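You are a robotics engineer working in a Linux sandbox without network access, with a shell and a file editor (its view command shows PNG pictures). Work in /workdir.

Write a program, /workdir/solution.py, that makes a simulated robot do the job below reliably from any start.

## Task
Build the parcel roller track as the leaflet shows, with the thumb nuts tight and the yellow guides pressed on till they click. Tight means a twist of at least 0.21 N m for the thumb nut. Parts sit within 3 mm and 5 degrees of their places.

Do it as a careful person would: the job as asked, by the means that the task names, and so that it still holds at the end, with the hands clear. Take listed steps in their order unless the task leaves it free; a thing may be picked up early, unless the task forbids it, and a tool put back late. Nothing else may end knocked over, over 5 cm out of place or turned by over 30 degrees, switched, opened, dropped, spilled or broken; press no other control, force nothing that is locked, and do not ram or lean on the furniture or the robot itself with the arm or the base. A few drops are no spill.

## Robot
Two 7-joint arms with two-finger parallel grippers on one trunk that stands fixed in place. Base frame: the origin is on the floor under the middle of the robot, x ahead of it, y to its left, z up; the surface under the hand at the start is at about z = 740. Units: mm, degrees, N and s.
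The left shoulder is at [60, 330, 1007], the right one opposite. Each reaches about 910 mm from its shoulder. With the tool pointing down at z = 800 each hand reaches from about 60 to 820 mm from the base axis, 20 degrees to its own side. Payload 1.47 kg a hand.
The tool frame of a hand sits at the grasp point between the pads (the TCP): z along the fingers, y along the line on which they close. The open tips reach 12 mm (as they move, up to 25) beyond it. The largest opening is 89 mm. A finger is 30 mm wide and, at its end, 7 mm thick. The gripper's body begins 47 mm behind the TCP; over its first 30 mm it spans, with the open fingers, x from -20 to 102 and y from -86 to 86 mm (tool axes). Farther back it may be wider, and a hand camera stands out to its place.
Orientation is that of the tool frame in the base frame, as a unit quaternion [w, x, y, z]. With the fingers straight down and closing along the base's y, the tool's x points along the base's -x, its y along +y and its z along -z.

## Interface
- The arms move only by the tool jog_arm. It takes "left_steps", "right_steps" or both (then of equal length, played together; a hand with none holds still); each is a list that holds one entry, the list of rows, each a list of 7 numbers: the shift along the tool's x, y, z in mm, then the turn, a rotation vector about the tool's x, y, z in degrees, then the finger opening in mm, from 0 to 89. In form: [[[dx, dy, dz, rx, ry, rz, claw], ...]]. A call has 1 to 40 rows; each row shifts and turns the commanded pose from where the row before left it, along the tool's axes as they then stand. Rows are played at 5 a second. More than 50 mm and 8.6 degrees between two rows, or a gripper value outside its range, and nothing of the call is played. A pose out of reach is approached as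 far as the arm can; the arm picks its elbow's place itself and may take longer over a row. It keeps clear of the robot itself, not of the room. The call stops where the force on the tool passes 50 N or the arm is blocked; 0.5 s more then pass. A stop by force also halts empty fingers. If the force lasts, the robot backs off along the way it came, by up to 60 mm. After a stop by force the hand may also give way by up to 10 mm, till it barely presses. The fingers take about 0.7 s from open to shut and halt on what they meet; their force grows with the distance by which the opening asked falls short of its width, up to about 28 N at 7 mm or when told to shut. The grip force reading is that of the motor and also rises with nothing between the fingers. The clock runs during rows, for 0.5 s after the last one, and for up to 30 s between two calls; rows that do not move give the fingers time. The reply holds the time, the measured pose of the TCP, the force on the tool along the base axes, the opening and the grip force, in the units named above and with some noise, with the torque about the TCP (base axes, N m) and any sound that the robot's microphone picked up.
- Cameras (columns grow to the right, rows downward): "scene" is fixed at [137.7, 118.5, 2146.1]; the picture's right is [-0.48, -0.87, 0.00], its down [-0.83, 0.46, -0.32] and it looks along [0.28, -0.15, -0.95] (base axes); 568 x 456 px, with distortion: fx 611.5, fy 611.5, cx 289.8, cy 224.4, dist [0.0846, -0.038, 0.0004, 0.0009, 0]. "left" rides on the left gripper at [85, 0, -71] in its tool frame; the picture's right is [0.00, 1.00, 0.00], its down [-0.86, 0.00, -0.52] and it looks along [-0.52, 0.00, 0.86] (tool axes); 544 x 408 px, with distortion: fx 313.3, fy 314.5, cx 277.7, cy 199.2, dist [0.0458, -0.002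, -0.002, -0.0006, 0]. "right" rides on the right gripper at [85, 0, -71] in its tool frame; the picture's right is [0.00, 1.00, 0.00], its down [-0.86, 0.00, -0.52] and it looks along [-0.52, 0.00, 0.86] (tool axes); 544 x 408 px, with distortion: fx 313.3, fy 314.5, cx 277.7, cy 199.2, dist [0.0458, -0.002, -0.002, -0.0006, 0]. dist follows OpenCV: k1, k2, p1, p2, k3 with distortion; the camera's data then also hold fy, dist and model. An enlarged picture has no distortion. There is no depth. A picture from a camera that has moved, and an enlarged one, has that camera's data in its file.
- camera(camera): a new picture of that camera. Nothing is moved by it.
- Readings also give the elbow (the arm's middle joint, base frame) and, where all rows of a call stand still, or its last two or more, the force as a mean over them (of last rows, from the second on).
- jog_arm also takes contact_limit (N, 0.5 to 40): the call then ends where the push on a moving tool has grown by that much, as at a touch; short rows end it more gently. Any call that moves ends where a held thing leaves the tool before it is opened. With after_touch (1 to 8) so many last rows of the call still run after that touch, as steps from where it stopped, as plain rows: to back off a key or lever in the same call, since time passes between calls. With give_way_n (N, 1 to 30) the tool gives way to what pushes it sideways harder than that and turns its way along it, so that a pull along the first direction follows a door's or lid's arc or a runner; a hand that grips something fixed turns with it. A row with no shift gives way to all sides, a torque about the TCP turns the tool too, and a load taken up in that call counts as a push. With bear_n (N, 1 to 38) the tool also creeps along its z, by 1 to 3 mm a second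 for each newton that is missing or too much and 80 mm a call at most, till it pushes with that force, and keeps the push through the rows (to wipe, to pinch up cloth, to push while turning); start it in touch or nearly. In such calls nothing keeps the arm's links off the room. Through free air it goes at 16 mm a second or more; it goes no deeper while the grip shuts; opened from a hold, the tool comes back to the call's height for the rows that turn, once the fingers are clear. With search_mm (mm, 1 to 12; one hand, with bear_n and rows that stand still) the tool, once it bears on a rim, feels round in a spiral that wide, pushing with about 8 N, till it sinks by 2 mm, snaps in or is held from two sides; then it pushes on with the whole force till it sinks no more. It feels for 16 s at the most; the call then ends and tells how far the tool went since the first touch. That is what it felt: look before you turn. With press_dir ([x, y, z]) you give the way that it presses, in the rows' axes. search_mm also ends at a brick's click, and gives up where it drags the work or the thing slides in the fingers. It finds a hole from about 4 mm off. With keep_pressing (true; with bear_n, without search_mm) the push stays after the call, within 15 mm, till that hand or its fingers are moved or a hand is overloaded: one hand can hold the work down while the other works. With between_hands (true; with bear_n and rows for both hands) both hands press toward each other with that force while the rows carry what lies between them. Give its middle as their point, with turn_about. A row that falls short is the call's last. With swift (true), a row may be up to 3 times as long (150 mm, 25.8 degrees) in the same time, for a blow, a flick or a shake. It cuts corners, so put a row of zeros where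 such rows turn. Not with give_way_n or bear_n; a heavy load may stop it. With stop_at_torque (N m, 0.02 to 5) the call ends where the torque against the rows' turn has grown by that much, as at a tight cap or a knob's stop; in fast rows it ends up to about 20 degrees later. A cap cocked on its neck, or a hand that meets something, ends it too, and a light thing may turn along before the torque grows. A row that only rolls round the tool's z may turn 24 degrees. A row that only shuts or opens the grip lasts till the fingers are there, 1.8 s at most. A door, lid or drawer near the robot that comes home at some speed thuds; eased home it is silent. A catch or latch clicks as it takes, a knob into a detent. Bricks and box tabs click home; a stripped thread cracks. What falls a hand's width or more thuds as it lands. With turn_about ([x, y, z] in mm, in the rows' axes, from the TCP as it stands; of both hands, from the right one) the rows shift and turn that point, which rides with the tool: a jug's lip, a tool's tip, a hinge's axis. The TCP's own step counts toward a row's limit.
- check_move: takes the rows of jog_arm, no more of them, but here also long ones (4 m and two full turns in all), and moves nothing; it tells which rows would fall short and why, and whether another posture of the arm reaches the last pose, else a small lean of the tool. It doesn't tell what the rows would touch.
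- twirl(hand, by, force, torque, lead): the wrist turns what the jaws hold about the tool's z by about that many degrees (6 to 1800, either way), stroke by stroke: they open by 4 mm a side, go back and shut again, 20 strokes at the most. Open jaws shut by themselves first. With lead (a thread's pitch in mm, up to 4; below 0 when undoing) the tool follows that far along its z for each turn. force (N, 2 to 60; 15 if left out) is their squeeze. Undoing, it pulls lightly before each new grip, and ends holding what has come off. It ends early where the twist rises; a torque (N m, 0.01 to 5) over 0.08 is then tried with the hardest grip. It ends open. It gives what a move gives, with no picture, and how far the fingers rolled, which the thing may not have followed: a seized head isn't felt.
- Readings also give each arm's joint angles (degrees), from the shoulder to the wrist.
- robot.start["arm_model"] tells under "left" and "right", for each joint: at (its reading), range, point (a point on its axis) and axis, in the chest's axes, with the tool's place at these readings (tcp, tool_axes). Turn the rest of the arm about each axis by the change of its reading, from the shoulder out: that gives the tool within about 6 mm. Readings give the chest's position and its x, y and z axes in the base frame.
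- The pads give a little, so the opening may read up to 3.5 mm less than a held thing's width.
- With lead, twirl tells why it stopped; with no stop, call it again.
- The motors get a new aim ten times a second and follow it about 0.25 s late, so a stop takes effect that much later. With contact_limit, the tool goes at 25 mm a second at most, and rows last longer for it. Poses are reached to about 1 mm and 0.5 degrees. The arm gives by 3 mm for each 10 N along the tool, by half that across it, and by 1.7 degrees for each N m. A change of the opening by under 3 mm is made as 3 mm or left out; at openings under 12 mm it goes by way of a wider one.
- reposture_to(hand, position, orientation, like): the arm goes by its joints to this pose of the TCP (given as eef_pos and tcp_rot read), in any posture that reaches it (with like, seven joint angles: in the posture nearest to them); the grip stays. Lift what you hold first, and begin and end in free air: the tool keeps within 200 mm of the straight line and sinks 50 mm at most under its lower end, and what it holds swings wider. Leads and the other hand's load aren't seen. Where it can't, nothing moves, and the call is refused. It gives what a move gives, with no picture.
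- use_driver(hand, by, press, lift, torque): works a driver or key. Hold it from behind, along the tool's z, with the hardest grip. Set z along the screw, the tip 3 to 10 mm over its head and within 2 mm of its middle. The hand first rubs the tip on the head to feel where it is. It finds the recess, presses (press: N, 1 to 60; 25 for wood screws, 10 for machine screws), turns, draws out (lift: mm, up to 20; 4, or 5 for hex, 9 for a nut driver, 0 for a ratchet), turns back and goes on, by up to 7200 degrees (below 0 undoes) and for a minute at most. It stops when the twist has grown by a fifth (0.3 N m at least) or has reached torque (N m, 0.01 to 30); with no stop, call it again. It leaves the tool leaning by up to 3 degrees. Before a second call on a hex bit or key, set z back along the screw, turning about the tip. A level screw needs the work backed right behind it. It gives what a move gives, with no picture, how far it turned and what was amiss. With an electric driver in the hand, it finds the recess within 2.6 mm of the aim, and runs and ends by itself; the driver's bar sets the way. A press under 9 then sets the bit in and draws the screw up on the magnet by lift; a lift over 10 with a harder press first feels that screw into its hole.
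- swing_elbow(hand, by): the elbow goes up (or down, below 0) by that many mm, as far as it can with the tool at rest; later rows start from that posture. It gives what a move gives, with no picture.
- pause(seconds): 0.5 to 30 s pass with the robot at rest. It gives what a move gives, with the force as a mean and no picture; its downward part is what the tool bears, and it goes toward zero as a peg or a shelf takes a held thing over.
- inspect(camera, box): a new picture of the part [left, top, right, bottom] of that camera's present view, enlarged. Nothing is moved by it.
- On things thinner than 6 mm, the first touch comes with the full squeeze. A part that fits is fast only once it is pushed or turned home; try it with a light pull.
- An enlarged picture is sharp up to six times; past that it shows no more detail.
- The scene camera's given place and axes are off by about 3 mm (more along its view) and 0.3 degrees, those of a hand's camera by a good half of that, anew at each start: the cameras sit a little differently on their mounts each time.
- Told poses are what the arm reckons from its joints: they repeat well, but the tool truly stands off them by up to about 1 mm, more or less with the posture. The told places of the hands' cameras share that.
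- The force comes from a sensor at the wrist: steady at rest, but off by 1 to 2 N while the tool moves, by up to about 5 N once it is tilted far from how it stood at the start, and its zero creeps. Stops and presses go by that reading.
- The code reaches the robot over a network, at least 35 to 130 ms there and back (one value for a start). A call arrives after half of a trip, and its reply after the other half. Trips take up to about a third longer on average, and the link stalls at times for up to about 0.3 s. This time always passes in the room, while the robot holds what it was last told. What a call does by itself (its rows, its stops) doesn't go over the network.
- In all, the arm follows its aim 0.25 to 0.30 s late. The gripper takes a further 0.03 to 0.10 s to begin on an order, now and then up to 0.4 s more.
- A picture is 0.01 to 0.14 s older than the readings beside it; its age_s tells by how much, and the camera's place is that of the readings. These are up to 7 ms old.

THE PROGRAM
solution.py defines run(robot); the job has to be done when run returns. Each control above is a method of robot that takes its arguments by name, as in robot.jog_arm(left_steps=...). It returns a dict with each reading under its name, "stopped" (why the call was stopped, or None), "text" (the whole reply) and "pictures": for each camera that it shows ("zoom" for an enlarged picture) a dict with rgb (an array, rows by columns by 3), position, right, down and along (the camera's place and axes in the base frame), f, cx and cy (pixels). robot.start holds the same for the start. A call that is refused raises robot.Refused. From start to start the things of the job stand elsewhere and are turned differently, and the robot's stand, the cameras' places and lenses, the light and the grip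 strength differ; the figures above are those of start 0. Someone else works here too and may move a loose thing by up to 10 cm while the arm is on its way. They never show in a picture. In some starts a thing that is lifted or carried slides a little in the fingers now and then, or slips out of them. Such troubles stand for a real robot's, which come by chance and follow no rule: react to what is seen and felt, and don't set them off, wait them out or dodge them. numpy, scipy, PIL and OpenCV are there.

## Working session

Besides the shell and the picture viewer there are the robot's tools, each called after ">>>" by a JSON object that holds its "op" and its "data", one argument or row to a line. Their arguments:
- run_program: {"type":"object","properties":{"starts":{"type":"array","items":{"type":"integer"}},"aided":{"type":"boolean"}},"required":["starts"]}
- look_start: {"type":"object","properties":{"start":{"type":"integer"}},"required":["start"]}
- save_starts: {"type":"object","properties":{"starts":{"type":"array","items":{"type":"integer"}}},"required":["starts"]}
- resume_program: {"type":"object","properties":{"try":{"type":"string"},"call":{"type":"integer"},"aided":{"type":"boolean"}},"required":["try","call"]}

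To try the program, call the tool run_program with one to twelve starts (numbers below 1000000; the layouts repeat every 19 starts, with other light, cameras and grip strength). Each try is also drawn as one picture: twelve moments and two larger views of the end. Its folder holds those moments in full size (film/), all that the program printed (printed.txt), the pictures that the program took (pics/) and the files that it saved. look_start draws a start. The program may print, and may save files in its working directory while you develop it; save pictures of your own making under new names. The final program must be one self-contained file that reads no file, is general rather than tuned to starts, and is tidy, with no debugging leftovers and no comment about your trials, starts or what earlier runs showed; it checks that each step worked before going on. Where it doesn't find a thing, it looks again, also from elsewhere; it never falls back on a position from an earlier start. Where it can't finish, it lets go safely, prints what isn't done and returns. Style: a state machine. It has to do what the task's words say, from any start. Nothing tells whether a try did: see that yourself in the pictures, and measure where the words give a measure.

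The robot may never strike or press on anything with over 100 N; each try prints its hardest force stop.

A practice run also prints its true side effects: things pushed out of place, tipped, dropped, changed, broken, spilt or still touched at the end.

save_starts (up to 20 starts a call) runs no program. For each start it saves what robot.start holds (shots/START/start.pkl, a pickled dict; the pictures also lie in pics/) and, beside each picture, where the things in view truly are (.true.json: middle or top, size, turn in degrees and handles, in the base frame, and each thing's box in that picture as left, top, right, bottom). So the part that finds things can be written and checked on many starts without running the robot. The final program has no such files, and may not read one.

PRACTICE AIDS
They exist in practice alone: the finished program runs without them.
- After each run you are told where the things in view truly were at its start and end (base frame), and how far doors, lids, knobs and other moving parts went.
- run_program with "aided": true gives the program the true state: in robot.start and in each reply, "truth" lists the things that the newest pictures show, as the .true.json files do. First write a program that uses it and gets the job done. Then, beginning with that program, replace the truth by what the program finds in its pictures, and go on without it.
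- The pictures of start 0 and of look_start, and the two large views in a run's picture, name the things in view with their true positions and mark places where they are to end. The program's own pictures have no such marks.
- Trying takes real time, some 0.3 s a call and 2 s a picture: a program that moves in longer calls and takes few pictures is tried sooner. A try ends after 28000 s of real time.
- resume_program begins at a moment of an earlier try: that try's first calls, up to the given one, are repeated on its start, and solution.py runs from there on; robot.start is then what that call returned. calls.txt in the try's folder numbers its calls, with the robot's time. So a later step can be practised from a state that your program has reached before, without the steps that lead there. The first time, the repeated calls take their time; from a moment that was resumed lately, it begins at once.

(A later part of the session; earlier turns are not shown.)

```bash
cd /workdir; cat dev/src/00_head.py dev/src/10_shapes.py
```

```text
"""Builds the parcel roller track: rails, thumb nuts, rollers, side guides and end stop.

Things are found by fitting the edges of their models to the pictures, roughly in the scene
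camera and then finely in a hand camera. The job is a state machine (class Job). Lengths are in
mm, angles in degrees and forces in N; a pose is a 4 x 4 matrix, in the base frame unless stated.
"""
import itertools
import math
import re
from dataclasses import dataclass, replace
from enum import Enum, auto
from functools import cached_property, lru_cache

import cv2
import numpy as np
from scipy.optimize import linear_sum_assignment
from scipy.spatial import ConvexHull
from scipy.spatial.transform import Rotation

TABLE_Z, MAT_Z, BED_Z = 740.0, 749.0, 756.0


# --------------------------------------------------------------------------------------------
# Poses
# --------------------------------------------------------------------------------------------

def make_pose(position, axes):
    pose = np.eye(4)
    pose[:3, :3], pose[:3, 3] = axes, position
    return pose


def shift(x=0.0, y=0.0, z=0.0):
    return make_pose((x, y, z), np.eye(3))


def turn(x=0.0, y=0.0, z=0.0):
    """The pose that turns by the rotation vector (x, y, z)."""
    return make_pose((0, 0, 0), cv2.Rodrigues(np.radians([x, y, z]))[0])


def twist(six):
    return shift(*six[:3]) @ turn(*six[3:])


def untwist(pose):
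    return np.r_[pose[:3, 3], Rotation.from_matrix(pose[:3, :3]).as_rotvec(degrees=True)]


def invert(pose):
    return make_pose(-pose[:3, :3].T @ pose[:3, 3], pose[:3, :3].T)


def place(pose, points):
    return np.asarray(points, float) @ pose[:3, :3].T + pose[:3, 3]


def raised(pose, by):
    return shift(z=by) @ pose


def heading_of(vector):
    return math.degrees(math.atan2(vector[1], vector[0]))


def wrap(angle, period=360.0):
    return (angle + period / 2) % period - period / 2


def levelled(pose):
    """The pose with its z set upright."""
    return shift(*pose[:3, 3]) @ turn(z=heading_of(pose[:3, 0]))


def angle_between(a, b):
    return math.degrees(math.acos(max(-1.0, min(1.0, float(np.dot(a, b))))))


def apart(a, b):
    return float(np.linalg.norm(a[:3, 3] - b[:3, 3]))


def ramp(value, zero, one):
    return np.clip((value - zero) / (one - zero), 0.0, 1.0)
# --------------------------------------------------------------------------------------------
# Models of the things
# --------------------------------------------------------------------------------------------

METAL, BLACK, YELLOW, RED, BLUE, WHITE, SHADE = range(7)


def block(xs, ys, zs):
    return np.array(list(itertools.product(xs, ys, zs)), float)


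def lathe(profile, at=(0.0, 0.0), sides=24, lobes=0.0):
    """Corners of a round body along z from (radius, z) pairs; lobes is the height of six ribs."""
    angle = np.arange(sides) * 2 * np.pi / sides
    ribs = lobes * np.cos(6 * angle)
    return np.vstack([np.c_[at[0] + (r + ribs) * np.cos(angle), at[1] + (r + ribs) * np.sin(angle),
                            np.full(sides, z)] for r, z in profile])


class Solid:
    """A convex piece of a thing, in one paint."""

    def __init__(self, paint, corners):
        self.paint, self.corners = paint, np.asarray(corners, float)
        self.hull = ConvexHull(self.corners)
        planes = np.unique(self.hull.equations.round(4), axis=0)
        self.normals, self.offsets = planes[:, :3], planes[:, 3]

    def depth(self, points):
        """How far outside the points lie; below 0 is inside."""
        return (points @ self.normals.T + self.offsets).max(axis=-1)

    def hides(self, eye, points):
        at_eye = self.normals @ eye + self.offsets + 0.04
        fall = at_eye - (points @ self.normals.T + self.offsets + 0.04)
        crossing = at_eye / np.where(np.abs(fall) < 1e-9, 1e-9, fall)
        enters = np.where(fall > -1e-9, crossing, 0.0).max(axis=1).clip(min=0.0)
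        leaves = np.where(fall <= -1e-9, crossing, 1.0).min(axis=1).clip(max=1.0)
        return enters < leaves

    def cover(self, points, up, margin):
        """How far the points have to go along up for all to stay clear of the solid by margin."""
        rate = self.normals @ up
        rate[np.abs(rate) < 1e-6] = 1e-6
        crossing = (margin - self.offsets - points @ self.normals.T) / rate
        enters, leaves = crossing[:, rate < 0].max(axis=1), crossing[:, rate > 0].min(axis=1)
        return leaves[enters < leaves].max(initial=-np.inf)

    def edge_samples(self):
        """Rows of: point, step along the edge, the normals of its two faces, paint."""
        rows, normals, facets = [], self.hull.equations[:, :3], self.hull.simplices
        for a, neighbours in enumerate(self.hull.neighbors):
            for b in neighbours[neighbours > a]:
                if normals[a] @ normals[b] < 0.9999:
                    start, end = self.corners[np.intersect1d(facets[a], facets[b])]
                    count = math.ceil(np.linalg.norm(end - start) ** 0.6 / 1.2)
                    step = (end - start) / count
                    rows += [np.r_[start + (k + 0.5) * step, step, normals[a], normals[b],
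                                   self.paint] for k in range(count)]
        return np.array(rows)


class Shape:
    """A thing as a union of convex solids."""

    def __init__(self, solids):
        self.solids = solids
        self.corners = np.vstack([solid.corners for solid in solids])
        self.low, self.high = self.corners.min(axis=0), self.corners.max(axis=0)
        self.size = self.high - self.low
        self.box = block(*zip(self.low, self.high))

    @cached_property
    def edges(self):
        """Samples of the edges that are not buried in another solid."""
        kept = []
        for solid in self.solids:
            rows = solid.edge_samples()
            for other in self.solids:
                if other is not solid:
                    rows = rows[other.depth(rows[:, :3]) > 0.03]
            kept.append(rows)
        return np.vstack(kept)

    @cached_property
    def skin(self):
        """Points on the shape, about 4 mm apart along its edges."""
        points = np.vstack([self.corners, self.edges[:, :3]])
        return points[np.unique((points / 4).round(), axis=0, return_index=True)[1]]

    def moved(self, pose):
        return Shape([Solid(solid.paint, place(pose, solid.corners)) for solid in self.solids])

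    def laid(self, rotation):
        """The shape turned, with its origin in the middle of its box."""
        turned = self.moved(rotation)
        return turned.moved(shift(*-(turned.low + turned.high) / 2))


STUD_X, STUD_Y, STUD_HEIGHT, SOCKET_X = 152.0, 66.0, 17.0, 152.0
NOTCH_XS = 38.0 * np.arange(-3, 4)
MAT_RANGES = ((-445, 447), (-232, 128))     # along the bed's x and y, as it lies at the start
TABLE_RANGES = ((-640, 600), (-265, 230))
LEAFLET_RANGES = ((-300, 300), (145, 545))


def room_shape():
    """The table, the mat and the leaflet's tent, in the frame of the bed at the start."""
    table, (front, back) = TABLE_Z - BED_Z, LEAFLET_RANGES[1]
    return Shape([Solid(SHADE, block((-1000, 1000), (-400, 800), (-60, table))),
                  Solid(SHADE, block(*MAT_RANGES, (table, MAT_Z - BED_Z))),
                  Solid(WHITE, [(x, y, z) for x in LEAFLET_RANGES[0]
                                for y, z in ((front, table), ((front + back) / 2, 140), (back, table))])])


def bed_shape():
    """The bed; its origin is the middle of its top and x runs along the arrow."""
    solids = [Solid(BLUE, block((-180, 180), (-85, 85), (-7, 0))),
              Solid(WHITE, block((-60, 20), (-8, 8), (0.1, 0.2))),
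              Solid(WHITE, [(x, y, z) for x, y in ((18, -22.5), (18, 22.5), (60, 0))
                            for z in (0.1, 0.2)]),
              Solid(BLUE, block((SOCKET_X - 9.4, SOCKET_X + 9.4), (-28.4, 28.4), (-1, 19.7))),
              Solid(METAL, block((SOCKET_X - 9.5, SOCKET_X + 9.5), (-28.5, 28.5), (19.8, 19.9)))]
    for at in itertools.product((-STUD_X, STUD_X), (-STUD_Y, STUD_Y)):
        solids.append(Solid(METAL, lathe([(3.9, -1), (3.9, STUD_HEIGHT - 0.7)], at, sides=12)))
    return Shape(solids)


def rail_shape():
    solids = [Solid(METAL, block((-166, 166), (-13, 13), (0, 4))),
              Solid(METAL, block((-128, 128), (-4, 4), (2, 19)))]
    walls = np.r_[-128.0, NOTCH_XS, 128.0]
    for left, right in zip(walls, walls[1:]):
        start, end = float(left > -128), float(right < 128)
        solids.append(Solid(METAL, np.vstack([
            block((left + 3.3 * start, right - 3.3 * end), (-4, 4), (2, 26)),
            block((left + 6.3 * start, right - 6.3 * end), (-4, 4), (34,))])))
    for x in (-STUD_X, STUD_X):
        solids.append(Solid(SHADE, lathe([(4.8, 4.1), (4.8, 4.2)], (x, 0), sides=12)))
    return Shape(solids)


def nut_shape():
    return Shape([Solid(BLACK, lathe([(8.75, 0), (8.75, 18)])),
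                  Solid(BLACK, lathe([(13.0, 15), (14.55, 16.5), (14.55, 35), (12.75, 37)],
                                     sides=36, lobes=1.0))])


def roller_shape():
    solids = [Solid(METAL, lathe([(12.3, -56.5), (12.3, 56.5)]))]
    for end in (-1, 1):
        solids += [Solid(BLACK, lathe([(5.3, 56 * end), (5.3, 60.7 * end)], sides=12)),
                   Solid(METAL, lathe([(3, 60 * end), (3, 71 * end)], sides=12))]
    return Shape(solids).moved(turn(y=90))


def guide_shape():
    return Shape([Solid(YELLOW, block((-127.7, 127.7), (-6.7, 6.7), (0, 21)))])


def stop_shape():
    return Shape([Solid(RED, np.vstack([block((-25, 25), (-6, 6), (-29, 29)),
                                        block((-23.5, 23.5), (-4.5, 4.5), (-31, 31))]))])


def tip_reach(opening):
    """How far the finger tips stand beyond the TCP."""
    return float(np.interp(opening, (0, 20, 35, 45, 60, 89), (23.9, 24.8, 24.2, 23.1, 20.7, 12.0)))


def finger_blocks(opening):
    """Corners of the fingers' tips, shanks and links, in the tool frame."""
    inner, tip = opening / 2, tip_reach(opening)
    pieces = []
    for side in (-1, 1):
        def slab(thickness, *heights):
            return block((-15, 15), (side * inner, side * (inner + thickness)), heights)
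        pieces += [slab(6.5, tip, tip - 18), slab(12, tip - 17, tip - 40),
                   np.vstack([slab(16, tip - 38), slab(48 - inner / 4, tip - 68)])]
    return pieces


@lru_cache
def hand_points(opening):
    """Points on the fingers, the gripper's body, its camera and the wrist, in the tool frame."""
    pieces = finger_blocks(opening) + [block((-20, 20), (-60, 60), (-47, -110)),
                                       block((20, 102), (-18, 18), (-50, -95)),
                                       block((-45, 45), (-45, 45), (-110, -250))]
    shape = Shape([Solid(BLACK, corners) for corners in pieces])
    return np.vstack([shape.corners, shape.skin])


def open_finger_tips():
    """The outline of the fully open finger tips that a hand camera sees, in the tool frame."""
    solids = []
    for side in (-1, 1):
        solids += [Solid(BLACK, block((-0.7, 14.3), (side * 46.3, side * 52.45), (-5.4, 11.55))),
                   Solid(BLACK, block((-14.7, 13.3), (side * 44.45, side * 47.3), (-21.4, 11.05)))]
    shape = Shape(solids).moved(invert(CAMERA_TILT) @ shift(0.42, 0, -0.69))
    x, _, z = place(CAMERA_TILT, shape.edges[:, :3]).T
    shape.edges = shape.edges[(z > -5) | ((x < -2) & (z > -20))]
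    return shape


CAMERA_TILT = turn(y=-31.2)
CAMERA_IN_TOOL = shift(85, 0, -71) @ CAMERA_TILT @ turn(z=90)
OPEN_FINGER_TIPS = open_finger_tips()
ROOM, BED = room_shape(), bed_shape()
CHOCKS = Shape([Solid(SHADE, block((-29, 29), (-18, 18), (-12.3, -4.7)))])      # under a roller


@dataclass(frozen=True, eq=False)
class Lie:
    """A way in which a part can rest. Its z is up, and the fingers close on it along y."""
    shape: Shape
    roll: float             # about x, from the upright lie to this one
    width: float            # between the pads
    depth: float            # of the finger tips under its top
    spots: tuple = (0,)     # along x, where it may be gripped
    ways: tuple = (0,)      # headings to try, from that of its look from above
    list_angle: float = 0   # about x, by which it leans at rest
    is_round: bool = False


def make_lie(shape, rotation, *rest, **named):
    return Lie(shape.laid(turn(z=rotation[2]) @ turn(*rotation[:2])), rotation[0], *rest, **named)


@dataclass(frozen=True, eq=False)
class Kind:
    name: str
    paint: int
    lies: tuple             # the upright one first
    bar: tuple              # length and width of its look from above, and that look's height
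    entry: float            # how far it sinks between first meeting its place and resting there
    proud: float            # how much too high it rests until it is made fast
    pecks: tuple            # steps along x and y and about z by which to feel for its place

    @property
    def upright(self):
        return self.lies[0]

    @property
    def is_long(self):
        return self.upright.shape.size[0] > 100


RAIL_SPOTS = (0, -19, 19, -57, 57, -95, 95)
GUIDE_SPOTS = (0, -25, 25, -50, 50, -75, 75)
RAIL = Kind("rail", METAL,
            (make_lie(rail_shape(), (0, 0, 0), 8, 24, RAIL_SPOTS),
             make_lie(rail_shape(), (90, 0, 0), 34, 23, RAIL_SPOTS, (0, 180), list_angle=16.7)),
            (332, 26, 753), 17, 0, (1.2, 1.2, 0.4))
NUT = Kind("thumb nut", BLACK,
           (make_lie(nut_shape(), (0, 0, 0), 31, 13, ways=(0, 30), is_round=True),
            make_lie(nut_shape(), (0, 90, 0), 31, 22, (5,), tuple(range(0, 360, 30))),
            make_lie(nut_shape(), (0, 180, 0), 31, 30, ways=(0, 30), is_round=True)),
           (26, 26, 774), 6, 7, (1.5, 1.5, 0))
ROLLER = Kind("roller", METAL,
              (make_lie(roller_shape(), (0, 0, 0), 25, 16, (0, -15, 15, -30, 30)),),
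              (113, 25, 762), 15, 0, (1.2, 1.5, 0))
GUIDE = Kind("side guide", YELLOW,
             (make_lie(guide_shape(), (0, 0, 0), 14, 12, GUIDE_SPOTS),
              make_lie(guide_shape(), (90, 0, 0), 21, 11, GUIDE_SPOTS),
              make_lie(guide_shape(), (180, 0, 0), 14, 16, GUIDE_SPOTS, ways=())),
             (256, 14, 760), 4, 1.3, (0, 1.3, 0.5))
STOP = Kind("end stop", RED,
            (make_lie(stop_shape(), (0, 0, 0), 12, 22, ways=(0, 90)),
             make_lie(stop_shape(), (0, 90, 0), 12, 22, (0, 15), (0, 90)),
             make_lie(stop_shape(), (90, 0, 90), 50, 10, (0, 15), (0, 45, 90, 135))),
            (50, 14, 775), 20, 0, (1.3, 1.3, 0))
```

```bash
cd /workdir; cat dev/src/20_vision.py dev/src/25_table.py dev/src/30_survey.py
```

```text
# --------------------------------------------------------------------------------------------
# Vision: fitting models to pictures
# --------------------------------------------------------------------------------------------

def sample(image, uv):
    flat = uv.reshape(len(uv), -1, 2).astype(np.float32)
    values = cv2.remap(image, flat, None, cv2.INTER_LINEAR, borderMode=cv2.BORDER_REPLICATE)
    return values.reshape(uv.shape[:-1] + image.shape[2:])


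def edge_field(rgb):
    """Per pixel the doubled direction of the colour gradient; its length nears 1 at an edge."""
    level = cv2.blur(rgb.mean(axis=2), (5, 5))[..., None] + 15.0
    gx, gy = (cv2.Sobel(rgb, cv2.CV_32F, *order) / (8 * level) for order in ((1, 0), (0, 1)))
    xx, yy, xy = (gx * gx).sum(axis=2), (gy * gy).sum(axis=2), (gx * gy).sum(axis=2)
    total = xx + yy + 6 * np.median(xx + yy) + 0.03 ** 2
    return np.dstack([(xx - yy) / total, 2 * xy / total]).astype(np.float32)


def paint_field(rgb):
    """Per pixel how well it matches each paint, from 0 to 1."""
    red, green, blue = np.moveaxis(np.log(rgb + 3.0), 2, 0)
    warm, cool = red - green + 0.1, blue - green
    tinge = np.maximum(np.abs(warm), np.abs(cool))
    light = rgb.max(axis=2)
    mat = light[(tinge < 0.1) & (light > 55)]
    light = light / (np.percentile(mat, 40) if mat.size > 500 else 100.0)
    grey = ramp(tinge, 0.36, 0.22)
    paints = {METAL: grey * ramp(light, 0.25, 0.45),
              BLACK: ramp(light, 0.72, 0.52) * ramp(tinge, 0.6, 0.35) * ramp(cool - warm, 0.5, 0.3),
              YELLOW: ramp(cool, -0.8, -1.1) * ramp(warm, 0.75, 0.55),
              RED: ramp(warm, 0.55, 0.85) * ramp(cool, -0.75, -0.45),
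              BLUE: ramp(cool - warm, 0.2, 0.4),
              WHITE: grey * ramp(light, 0.8, 1.1),
              SHADE: ramp(light, 1.3, 0.8)}
    return np.dstack([paints[paint] for paint in sorted(paints)]).astype(np.float32)


@dataclass
class Outline:
    """The edges of a shape that one view shows."""
    view: "View"
    points: np.ndarray      # in the shape's frame
    normals: np.ndarray     # in the picture, pointing away from the shape
    weights: np.ndarray
    paints: np.ndarray
    rim: np.ndarray         # on the silhouette, as opposed to a crease

    def pixels(self, pose):
        return self.view.pixel(place(pose, self.points))

    def slopes(self, pose):
        """How the pixels move with each of the pose's six freedoms."""
        here = self.pixels(pose)
        return np.stack([(self.pixels(pose @ twist(step)) - here) / 0.05
                         for step in 0.05 * np.eye(6)], axis=-1)

    def paint_match(self, uv):
        """Whether the paint lies inside the edge and, at a rim, not outside. uv is (n, k, 2)."""
        height, width, count = self.view.paints.shape
        found = []
        for side in (-2.0, 2.0):
            u, v = np.moveaxis(np.rint(uv + side * self.normals[:, None]).astype(int), -1, 0)
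            index = (v.clip(0, height - 1) * width + u.clip(0, width - 1)) * count
            found.append(self.view.paints.ravel()[index + self.paints[:, None]])
        plain = self.rim & (self.paints != METAL) & (self.paints != SHADE)
        return (0.1 + 0.9 * found[0]) * (1.0 - 0.6 * plain[:, None] * found[1])

    def response(self, uv):
        """How well the picture shows each edge at the pixels uv, from 0 to 1."""
        edges = sample(self.view.edges, uv)
        nx, ny = self.normals[:, :1], self.normals[:, 1:]
        along_normal = edges[..., 0] * (nx * nx - ny * ny) + edges[..., 1] * 2 * nx * ny
        return along_normal.clip(min=0.0) * self.paint_match(uv)

    def nearest_edges(self, pose, radius):
        """The best edge within radius pixels of each sample: its pixel and its quality."""
        offsets = np.arange(-radius - 1, radius + 1.01, 0.5)
        line = self.pixels(pose)[:, None] + offsets[:, None] * self.normals[:, None]
        sideways = self.normals[:, None, ::-1] * (1, -1)
        colour = sum(sample(self.view.rgb, line + s * sideways) for s in (-1, 0, 1)) / 3
        slope = np.linalg.norm(colour[:, 2:] - colour[:, :-2], axis=2)
        before, peak, after = slope[:, :-2], slope[:, 1:-1], slope[:, 2:]
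        line, offsets = line[:, 2:-2], offsets[2:-2]
        quality = peak / (peak + 0.06 * colour[:, 2:-2].mean(axis=2) + 1.5) * self.response(line)
        quality *= (peak >= before) & (peak > after)
        best = np.arange(len(line)), (quality * np.exp(-(offsets / radius) ** 2)).argmax(axis=1)
        bend = np.minimum(before[best] - 2 * peak[best] + after[best], -1e-6)
        finer = (0.25 * (before[best] - after[best]) / bend).clip(-0.25, 0.25)
        return line[best] + finer[:, None] * self.normals, quality[best]


class View:
    """A picture with its camera. blind marks the pixels that show the robot itself."""

    def __init__(self, picture):
        self.pose = make_pose(picture["position"],
                              np.c_[picture["right"], picture["down"], picture["along"]])
        self.focus = np.array([picture["f"], picture.get("fy", picture["f"])], float)
        self.centre = np.array([picture["cx"], picture["cy"]], float) - 0.5
        self.dist = picture.get("dist")
        self.rgb = cv2.GaussianBlur(np.asarray(picture["rgb"], np.float32), (0, 0), 0.7)
        self.blind = np.zeros(self.rgb.shape[:2], np.uint8)

    @cached_property
    def edges(self):
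        return edge_field(self.rgb)

    @cached_property
    def paints(self):
        return paint_field(self.rgb)

    def pixel(self, points):
        """Where points of the base frame show; those behind the camera land far outside."""
        local = (points - self.pose[:3, 3]) @ self.pose[:3, :3]
        flat = (local[..., :2] / local[..., 2:].clip(min=1.0)).clip(-2.0, 2.0)
        if self.dist is not None:
            k1, k2, p1, p2, k3 = self.dist
            x, y = flat[..., 0], flat[..., 1]
            r2 = x * x + y * y
            gain = 1 + r2 * (k1 + r2 * (k2 + r2 * k3))
            flat = np.stack([x * gain + 2 * p1 * x * y + p2 * (r2 + 2 * x * x),
                             y * gain + p1 * (r2 + 2 * y * y) + 2 * p2 * x * y], axis=-1)
        return self.centre + self.focus * flat

    def shows(self, uv, margin=4):
        height, width = self.blind.shape
        u, v = np.moveaxis(np.rint(uv).astype(int), -1, 0)
        inside = (u >= margin) & (u < width - margin) & (v >= margin) & (v < height - margin)
        return inside & (self.blind[v.clip(0, height - 1), u.clip(0, width - 1)] == 0)

    def mask(self, bodies):
        """The pixels that convex bodies, given by their corners, cover; with a small margin."""
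        covered = np.zeros_like(self.blind)
        for corners in bodies:
            cv2.fillConvexPoly(covered, cv2.convexHull(self.pixel(corners).round().astype(np.int32)), 1)
        return cv2.dilate(covered, np.ones((9, 9)))

    def outline(self, shape, pose, others=()):
        """The visible edges of the shape; others holds the (shape, pose) pairs that may hide it."""
        rows, eye = shape.edges, place(invert(pose), self.pose[:3, 3])
        sight = eye - rows[:, :3]
        sight /= np.linalg.norm(sight, axis=1, keepdims=True)
        first, second = (sight * rows[:, 6:9]).sum(axis=1), (sight * rows[:, 9:12]).sum(axis=1)
        rim = first * second <= 0
        sharp = ((rows[:, 6:9] * rows[:, 9:12]).sum(axis=1) < 0.85) & (rows[:, 12] != BLACK)
        keep = np.where(sharp, np.maximum(first, second) > 0.35, rim)
        keep &= self.shows(self.pixel(place(pose, rows[:, :3])))
        rows, rim = rows[keep], rim[keep]
        for other, other_pose in [(shape, pose), *others]:
            to_other = invert(other_pose)
            eye, points = place(to_other, self.pose[:3, 3]), place(to_other @ pose, rows[:, :3])
            seen = ~np.any([solid.hides(eye, points) for solid in other.solids], axis=0)
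            rows, rim = rows[seen], rim[seen]
        here = self.pixel(place(pose, rows[:, :3]))
        run = self.pixel(place(pose, rows[:, :3] + rows[:, 3:6])) - here
        outward = self.pixel(place(pose, rows[:, :3] + rows[:, 6:9] + rows[:, 9:12])) - here
        length = np.linalg.norm(run, axis=1) + 1e-9
        normals = run[:, ::-1] * (1, -1) / length[:, None]
        normals *= np.where((normals * outward).sum(axis=1) < 0, -1, 1)[:, None]
        weights = np.minimum(length / 4, 1) * np.where(rim, 1, 0.8) * unstacked(here, normals, length, rim)
        keep = weights > 0
        return Outline(self, rows[keep, :3], normals[keep], weights[keep],
                       rows[keep, 12].astype(int), rim[keep])


def unstacked(uv, normals, lengths, rim):
    """Weights that let edges too close to tell apart count once, as the outermost rim among them."""
    tangents = normals[:, ::-1] * (1, -1)
    outside = uv @ normals.T - (uv * normals).sum(axis=1)
    along = uv @ tangents.T - (uv * tangents).sum(axis=1)
    alike = normals @ normals.T
    twins = (np.abs(outside) < 2.5) & (np.abs(along) <= lengths / 2 + 1e-6) & (np.abs(alike) > 0.9)
    keep = ~(twins & rim & (~rim[:, None] | ((outside < -0.01) & (alike > 0)))).any(axis=1)
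    return keep / (twins & keep).sum(axis=1).clip(min=1)


@dataclass
class Fit:
    pose: np.ndarray
    match: float        # the share of the expected edges that the pictures show
    amount: float       # how many edge samples were expected


def outlines_of(views, shape, pose, others):
    near = [(other, at) for other, at in others
            if apart(at, pose) < 100 + (other.size.max() + shape.size.max()) / 2]
    return [o for o in (view.outline(shape, pose, near) for view in views) if len(o.points)]


def judge(views, shape, pose, others=()):
    """How well the views show the shape at this pose. Each of its four sides has to show."""
    shown, amounts = np.zeros(4), np.zeros(4)
    for outline in outlines_of(views, shape, pose, others):
        here = outline.pixels(pose)
        target, quality = outline.nearest_edges(pose, 1.5)
        seen = np.sqrt(quality) * np.exp(-((target - here) ** 2).sum(axis=1) / 1.5 ** 2)
        lengthwise = (outline.pixels(pose @ shift(x=1)) - here).mean(axis=0)
        angles = np.degrees(np.arctan2(*outline.normals.T[::-1])) - heading_of(lengthwise)
        sides = np.rint(angles / 90).astype(int) % 4
        shown += np.bincount(sides, outline.weights * seen, 4)
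        amounts += np.bincount(sides, outline.weights, 4)
    if not amounts.any():
        return Fit(pose, 0.0, 0.0)
    shares = np.log(shown / amounts.clip(min=1e-6) + 0.05)
    return Fit(pose, math.exp(np.average(shares, weights=amounts.clip(max=8))) - 0.05, amounts.sum())


def search(view, shape, pose, spans, others=()):
    """The best pose on grids that reach spans along each of the six freedoms, two at a time."""
    outlines = outlines_of([view], shape, pose, others)
    if not outlines:
        return pose
    outline, best = outlines[0], np.zeros(6)
    here, slopes = outline.pixels(pose), outline.slopes(pose)
    grids = {}
    for axis in np.flatnonzero(spans):
        pixels = spans[axis] * np.percentile(np.linalg.norm(slopes[..., axis], axis=1), 80)
        grids[axis] = np.linspace(-spans[axis], spans[axis], 2 * int(min(pixels / 1.4, 14)) + 3)
    pairs = [pair for pair in ((1, 5), (0, 1), (2, 4), (0, 2), (0, 5)) if set(pair) <= set(grids)]
    for pair in (pairs or [tuple(grids)]) * 2:
        values = np.array(list(itertools.product(*(grids[axis] for axis in pair))))
        trials = np.tile(best, (len(values), 1))
        trials[:, pair] = values
        scores = outline.weights @ outline.response(here[:, None] + (slopes @ trials.T).swapaxes(1, 2))
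        scores *= 1 - 0.03 * ((values / np.take(spans, pair)) ** 2).sum(axis=1)
        best = trials[scores.argmax()]
    return pose @ twist(best)


def refine(views, shape, pose, spread, others=(), prior=None):
    """Pulls the model's edges onto the pictures'. spread is the doubt in prior's six freedoms."""
    to_prior = invert(pose if prior is None else prior)
    stiffness = np.diag(1.0 / np.square(spread))
    for radius in (3.0, 2.0, 1.5):
        outlines = outlines_of(views, shape, pose, others)
        targets = [outline.nearest_edges(pose, radius) for outline in outlines]
        for _ in range(3):
            normal, pull = stiffness.copy(), -stiffness @ untwist(to_prior @ pose)
            for outline, (target, quality) in zip(outlines, targets):
                miss = ((target - outline.pixels(pose)) * outline.normals).sum(axis=1)
                slopes = np.einsum("ni,nij->nj", outline.normals, outline.slopes(pose))
                weights = outline.weights * quality / (1 + (miss / (0.35 * radius)) ** 2)
                normal += slopes.T @ (slopes * weights[:, None])
                pull += slopes.T @ (weights * miss)
            pose = pose @ twist(np.linalg.solve(normal, pull))
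    return judge(views, shape, pose, others)
# --------------------------------------------------------------------------------------------
# What is known of the table
# --------------------------------------------------------------------------------------------

@dataclass(eq=False)
class Part:
    """A loose part. pose is that of its lie's shape."""
    kind: Kind
    lie: Lie
    pose: np.ndarray


@dataclass(eq=False)
class Slot:
    """A place on the bed. Its poses are in the bed's frame."""
    kind: Kind
    home: np.ndarray
    found: np.ndarray = None    # where its part was last seen; None while it is empty
    engaged: bool = False       # whether making it fast has begun
    done: bool = False
    tries: int = 0


def make_slots():
    """All places in the leaflet's order; within a step the far side and the arrow's head first."""
    sides, across = (STUD_Y, -STUD_Y), turn(z=90)
    return [*(Slot(RAIL, shift(0, y, 17)) for y in sides),
            *(Slot(NUT, shift(x, y, 22.5)) for x in (STUD_X, -STUD_X) for y in sides),
            *(Slot(ROLLER, shift(x, 0, 22) @ across) for x in NOTCH_XS[::-1]),
            *(Slot(GUIDE, shift(0, y, 39.5)) for y in sides),
            Slot(STOP, shift(SOCKET_X, 0, 31) @ across)]


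def within(ranges, point):
    return all(low <= value <= high for (low, high), value in zip(ranges, point))


def overlap(things, points, margin):
    """How far the points have to rise to clear the (shape, pose) pairs; below 0 they are clear."""
    most = -np.inf
    for shape, pose in things:
        to_shape = invert(pose)
        local, reach = place(to_shape, points), margin + 1 + 60 * math.hypot(*to_shape[:2, 2])
        near = local[np.all((local > shape.low - (reach, reach, np.inf))
                            & (local < shape.high + (reach, reach, 200)), axis=1)]
        if len(near):
            most = max(most, *(solid.cover(near, to_shape[:3, 2], margin) for solid in shape.solids))
    return most


class Table:
    """The poses of the room, the bed, the parts laid on it and the loose parts."""

    def __init__(self, bed):
        self.room = self.bed = bed
        self.slots, self.loose, self.chocks = make_slots(), [], []
        self.track = BED        # the bed with the rails that lie on it

    def slots_of(self, kind):
        return [slot for slot in self.slots if slot.kind is kind]

    def empty_slots(self, kind):
        return [slot for slot in self.slots_of(kind) if slot.found is None]

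    def laid(self, *kinds, but=None):
        return [(slot.kind.upright.shape, self.bed @ slot.found) for slot in self.slots
                if slot.found is not None and slot is not but and (slot.kind in kinds or not kinds)]

    def assembly(self, but=None):
        return [(BED, self.bed), *self.laid(but=but)]

    def things(self, but=None):
        """All that a hand has to stay clear of, but for one slot's or one loose part."""
        rollers = [levelled(part.pose) for part in self.loose if part.kind is ROLLER]
        return [(ROOM, self.room), *self.assembly(but),
                *((CHOCKS, pose) for pose in self.chocks + rollers),
                *((part.lie.shape, part.pose) for part in self.loose if part is not but)]

    def record(self, slot, found):
        slot.found = found
        if slot.kind is RAIL and found is not None:
            slot.found = shift(*found[:2, 3], slot.home[2, 3]) @ turn(z=heading_of(found[:3, 0]))
        if slot.kind is RAIL:
            rails = [shape.moved(invert(self.bed) @ pose) for shape, pose in self.laid(RAIL)]
            self.track = Shape([solid for shape in (BED, *rails) for solid in shape.solids])

    def seat(self, slot):
        """Where the slot's part belongs in the bed's frame, given how its rails truly lie."""
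        rails = [rail for rail in self.slots_of(RAIL)
                 if slot.kind is ROLLER or (slot.kind is GUIDE and rail.home[1, 3] == slot.home[1, 3])]
        offsets = [untwist(rail.found @ invert(rail.home)) for rail in rails]
        return twist(np.mean(offsets, axis=0)) @ slot.home if rails else slot.home

    def misfit(self, slot, found):
        """By how much a part is off its seat: sideways, in height and in angle."""
        off, axis = invert(self.seat(slot)) @ found, 2 if slot.kind is NUT else 0
        return math.hypot(*off[:2, 3]), off[2, 3], angle_between(off[:3, axis], np.eye(3)[axis])

    def rested(self, lie, pose):
        """The lie, level at the pose's place and heading, on what lies under its middle line."""
        pose = levelled(pose) @ turn(x=lie.list_angle)
        bottom = place(pose, lie.shape.corners)[:, 2].min()
        line = place(pose, np.outer(np.linspace(-0.4, 0.4, 41), lie.shape.size * (1, 0, 0)))
        line[:, 2] = bottom
        return raised(pose, max(TABLE_Z - bottom,
                                overlap([(ROOM, self.room), *self.assembly()], line, 0.0)))
# --------------------------------------------------------------------------------------------
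# Vision: finding things anywhere on the table
# --------------------------------------------------------------------------------------------

def stitch(whole, tiles, zoom=2.6):
    """One large view without distortion, from enlarged parts of the picture whole."""
    height, width = (round(zoom * size) for size in whole["rgb"].shape[:2])
    f, cx, cy = zoom * whole["f"], zoom * whole["cx"], zoom * whole["cy"]
    total, weight = np.zeros((height, width, 3), np.float32), np.zeros((height, width), np.float32)
    for tile in tiles:
        scale = f / tile["f"]
        warp = np.array([[scale, 0, cx - 0.5 - scale * (tile["cx"] - 0.5)],
                         [0, scale, cy - 0.5 - scale * (tile["cy"] - 0.5)]])
        inside = np.pad(np.ones(np.subtract(tile["rgb"].shape[:2], 20), np.uint8), 10)
        fade = cv2.warpAffine(cv2.distanceTransform(inside, cv2.DIST_L1, 3), warp, (width, height))
        total += cv2.warpAffine(tile["rgb"], warp, (width, height)) * fade[..., None]
        weight += fade
    view = View({**tiles[0], "rgb": total / weight.clip(min=1e-3)[..., None],
                 "f": f, "fy": f, "cx": cx, "cy": cy})
    view.blind[weight < 1] = 1
    return view


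def bar_candidates(view, paint, bar, centre, ranges, count):
    """Poses where the view, seen from above, looks like a bar of this paint; the best first."""
    length, width, height = bar
    cell = 2.0 if width < 100 else 5.0
    xs, ys = (np.arange(low, high, cell) for low, high in ranges)
    corner = shift(*centre[:2, 3], height) @ turn(z=heading_of(centre[:3, 0])) @ shift(xs[0], ys[0])
    uv = view.pixel(place(corner, np.dstack([*np.meshgrid(xs - xs[0], ys - ys[0]),
                                             np.zeros((len(ys), len(xs)))])))
    seen = view.shows(uv)
    layers = sample(np.ascontiguousarray(view.paints[..., paint]), uv) * seen
    if paint == METAL:
        layers = np.dstack([layers, edge_field(sample(view.rgb, uv)) * seen[..., None]])
    long, wide = round(length / cell), round(width / cell)
    side = math.ceil(math.hypot(len(xs), len(ys)))
    best, best_angle = np.zeros(seen.shape, np.float32), np.zeros(seen.shape)
    for angle in np.arange(0, 180, 180 / round(long * 0.7) if length > width else 180):
        warp = cv2.getRotationMatrix2D((len(xs) / 2, len(ys) / 2), angle, 1.0)
        warp[:, 2] += (side - len(xs)) / 2, (side - len(ys)) / 2
        turned = cv2.warpAffine(layers, warp, (side, side))
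        if paint == METAL:
            double = math.radians(2 * angle)
            across = turned[..., 1] * math.cos(double) + turned[..., 2] * math.sin(double)
            sides = cv2.dilate(cv2.blur(-across, (long, 1)), np.ones((3, 1)))
            ends = cv2.dilate(cv2.blur(across, (1, wide)), np.ones((1, 3)))
            score = cv2.blur(turned[..., 0], (long, wide)) * sum(
                np.roll(edge, way * (size // 2), axis).clip(min=0) / 4
                for edge, size, axis in ((sides, wide, 0), (ends, long, 1)) for way in (-1, 1))
        else:
            inner = cv2.boxFilter(turned, -1, (long, wide), normalize=False)
            outer = cv2.boxFilter(turned, -1, (long + 12, wide + 12), normalize=False)
            score = inner / (long * wide) - 0.5 * (outer - inner) / (12 * (long + wide + 12))
        score = cv2.warpAffine(score, warp, seen.shape[::-1], flags=cv2.WARP_INVERSE_MAP)
        best_angle[score > best] = angle
        best = np.maximum(best, score)
    found = []
    while len(found) < count and best.max() > 0.2:
        row, column = np.unravel_index(best.argmax(), best.shape)
        found.append(corner @ shift(column * cell, row * cell) @ turn(z=best_angle[row, column]))
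        spot = ((float(column), float(row)), (max(long / 2, 12), max(wide, 10)), best_angle[row, column])
        cv2.fillConvexPoly(best, cv2.boxPoints(spot).round().astype(np.int32), 0.0)
    return found


def find_bed(view):
    """The bed's pose in a view of the whole table, or None."""
    fits = []
    for pose in bar_candidates(view, BLUE, (*BED.size[:2], BED_Z), np.eye(4),
                               ((300, 1050), (-600, 600)), 2):
        for way in (0, 180):
            rough = search(view, BED, pose @ turn(z=way), (15, 15, 0, 0, 0, 4))
            fits.append(refine([view], BED, rough, (10, 10, 5, 0.05, 0.05, 3)))
    best = max(fits, key=lambda fit: fit.match, default=None)
    return best.pose if best and best.match > 0.3 else None


LEVEL_SPREAD = (10, 10, 0.05, 0.05, 0.05, 10)
FREE_SPREAD = (10, 10, 4, 0.3, 2, 10)


def fit_resting(view, kind, guess, table, close_up):
    """The part that rests near the guessed pose, and its fit. In a close-up it may lie aslant."""
    others, eye, results = table.assembly(), view.pose[:3, 3], []
    for lie in kind.lies:
        swing = 16 if not kind.is_long else math.degrees(30 / lie.shape.size[0])
        for way, slant in itertools.product(lie.ways, (0, 12) if close_up else (0,)):
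            start = table.rested(lie, guess @ turn(z=way))
            sight = guess[:3, 3] - eye
            start[:2, 3] += (start[2, 3] - guess[2, 3]) * sight[:2] / sight[2]
            rough = search(view, lie.shape, start, (18, 14, 1.5 * slant, 0, slant, swing), others)
            fit = refine([view], lie.shape, rough, FREE_SPREAD if slant else LEVEL_SPREAD, others)
            doubt = 0.005 * slant + (0.0 if lie is kind.upright else 0.05)
            results.append((fit.match - doubt, Part(kind, lie, fit.pose), fit))
    return max(results, key=lambda result: result[0])[1:]


def fit_closely(views, part, table):
    """The part as several close views show it; level on what is under it unless they differ."""
    others = table.assembly()
    fit = refine(views, part.lie.shape, part.pose, FREE_SPREAD, others)
    level = table.rested(part.lie, fit.pose)
    sag = abs(level[2, 3] - fit.pose[2, 3]) + abs(fit.pose[2, 0]) * part.lie.shape.high[0]
    if sag < 7:
        fit = refine(views, part.lie.shape, level, LEVEL_SPREAD, others)
    return way_up(views, replace(part, pose=fit.pose))


def way_up(views, part):
    """A guide with the lie that its upper face shows: plain, with its channel or with its seam."""
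    if part.kind is not GUIDE:
        return part
    upright, on_side, upside_down = GUIDE.lies
    ys = np.arange(-6.5, 6.6, 0.5)
    face = block(np.arange(-110, 111, 5), ys, part.lie.shape.high[2:]).reshape(-1, len(ys), 3)
    lines = [sample(view.rgb, uv)[view.shows(uv).all(axis=1), :, :2].sum(axis=2)
             for view in views for uv in [view.pixel(place(part.pose, face))]]
    lines = np.vstack(lines)
    if not len(lines):
        return part
    profile = np.median(lines / lines.max(axis=1, keepdims=True).clip(min=1.0), axis=0)
    if part.lie is on_side:
        seam_on_left = profile[ys > 3].min() < profile[ys < -3].min()
        return replace(part, pose=part.pose @ turn(z=0 if seam_on_left else 180))
    return replace(part, lie=upside_down if np.ptp(profile[np.abs(ys) <= 4]) > 0.1 else upright)


def paint_out_assembly(view, table):
    """Keeps what is laid already from being taken for a loose part."""
    for (shape, pose), paint in itertools.product(table.assembly(), (METAL, BLACK, YELLOW, RED)):
        bodies = [place(pose, solid.corners) for solid in shape.solids if solid.paint == paint]
        view.paints[view.mask(bodies) > 0, paint] = 0.0


def find_parts(view, table, phantoms):
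    """The loose parts still to be laid that the view shows.

    What is found is painted out, so that it is not taken for something else. phantoms holds
    parts that a closer look did not bear out.
    """
    paint_out_assembly(view, table)
    found = []
    for kind in (GUIDE, STOP, RAIL, NUT, ROLLER):
        wanted, rated = len(table.empty_slots(kind)), []
        for guess in bar_candidates(view, kind.paint, kind.bar, table.room, TABLE_RANGES,
                                    2 * wanted + 3) if wanted else ():
            part, fit = fit_resting(view, kind, guess, table, False)
            printed = within(LEAFLET_RANGES, place(invert(table.room), part.pose[:3, 3]))
            doubts = printed + sum(p.kind is kind and apart(p.pose, part.pose) < 15 for p in phantoms)
            if fit.amount > 10:
                rated.append((fit.match * 0.5 ** doubts, part))
        chosen = []
        for sureness, part in sorted(rated, key=lambda entry: -entry[0]):
            if sureness > 0.2 and len(chosen) < wanted and not any(clash(part, p) for p in chosen):
                chosen.append(part)
                view.paints[view.mask([place(part.pose, part.lie.shape.corners)]) > 0] = 0.0
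        found += chosen
    return found


def clash(a, b):
    """Whether two parts would have to be in the same place."""
    offset = place(invert(b.pose), a.pose[:3, 3])
    return bool(np.all(np.abs(offset[:2]) < 0.75 * b.lie.shape.size[:2]))
```

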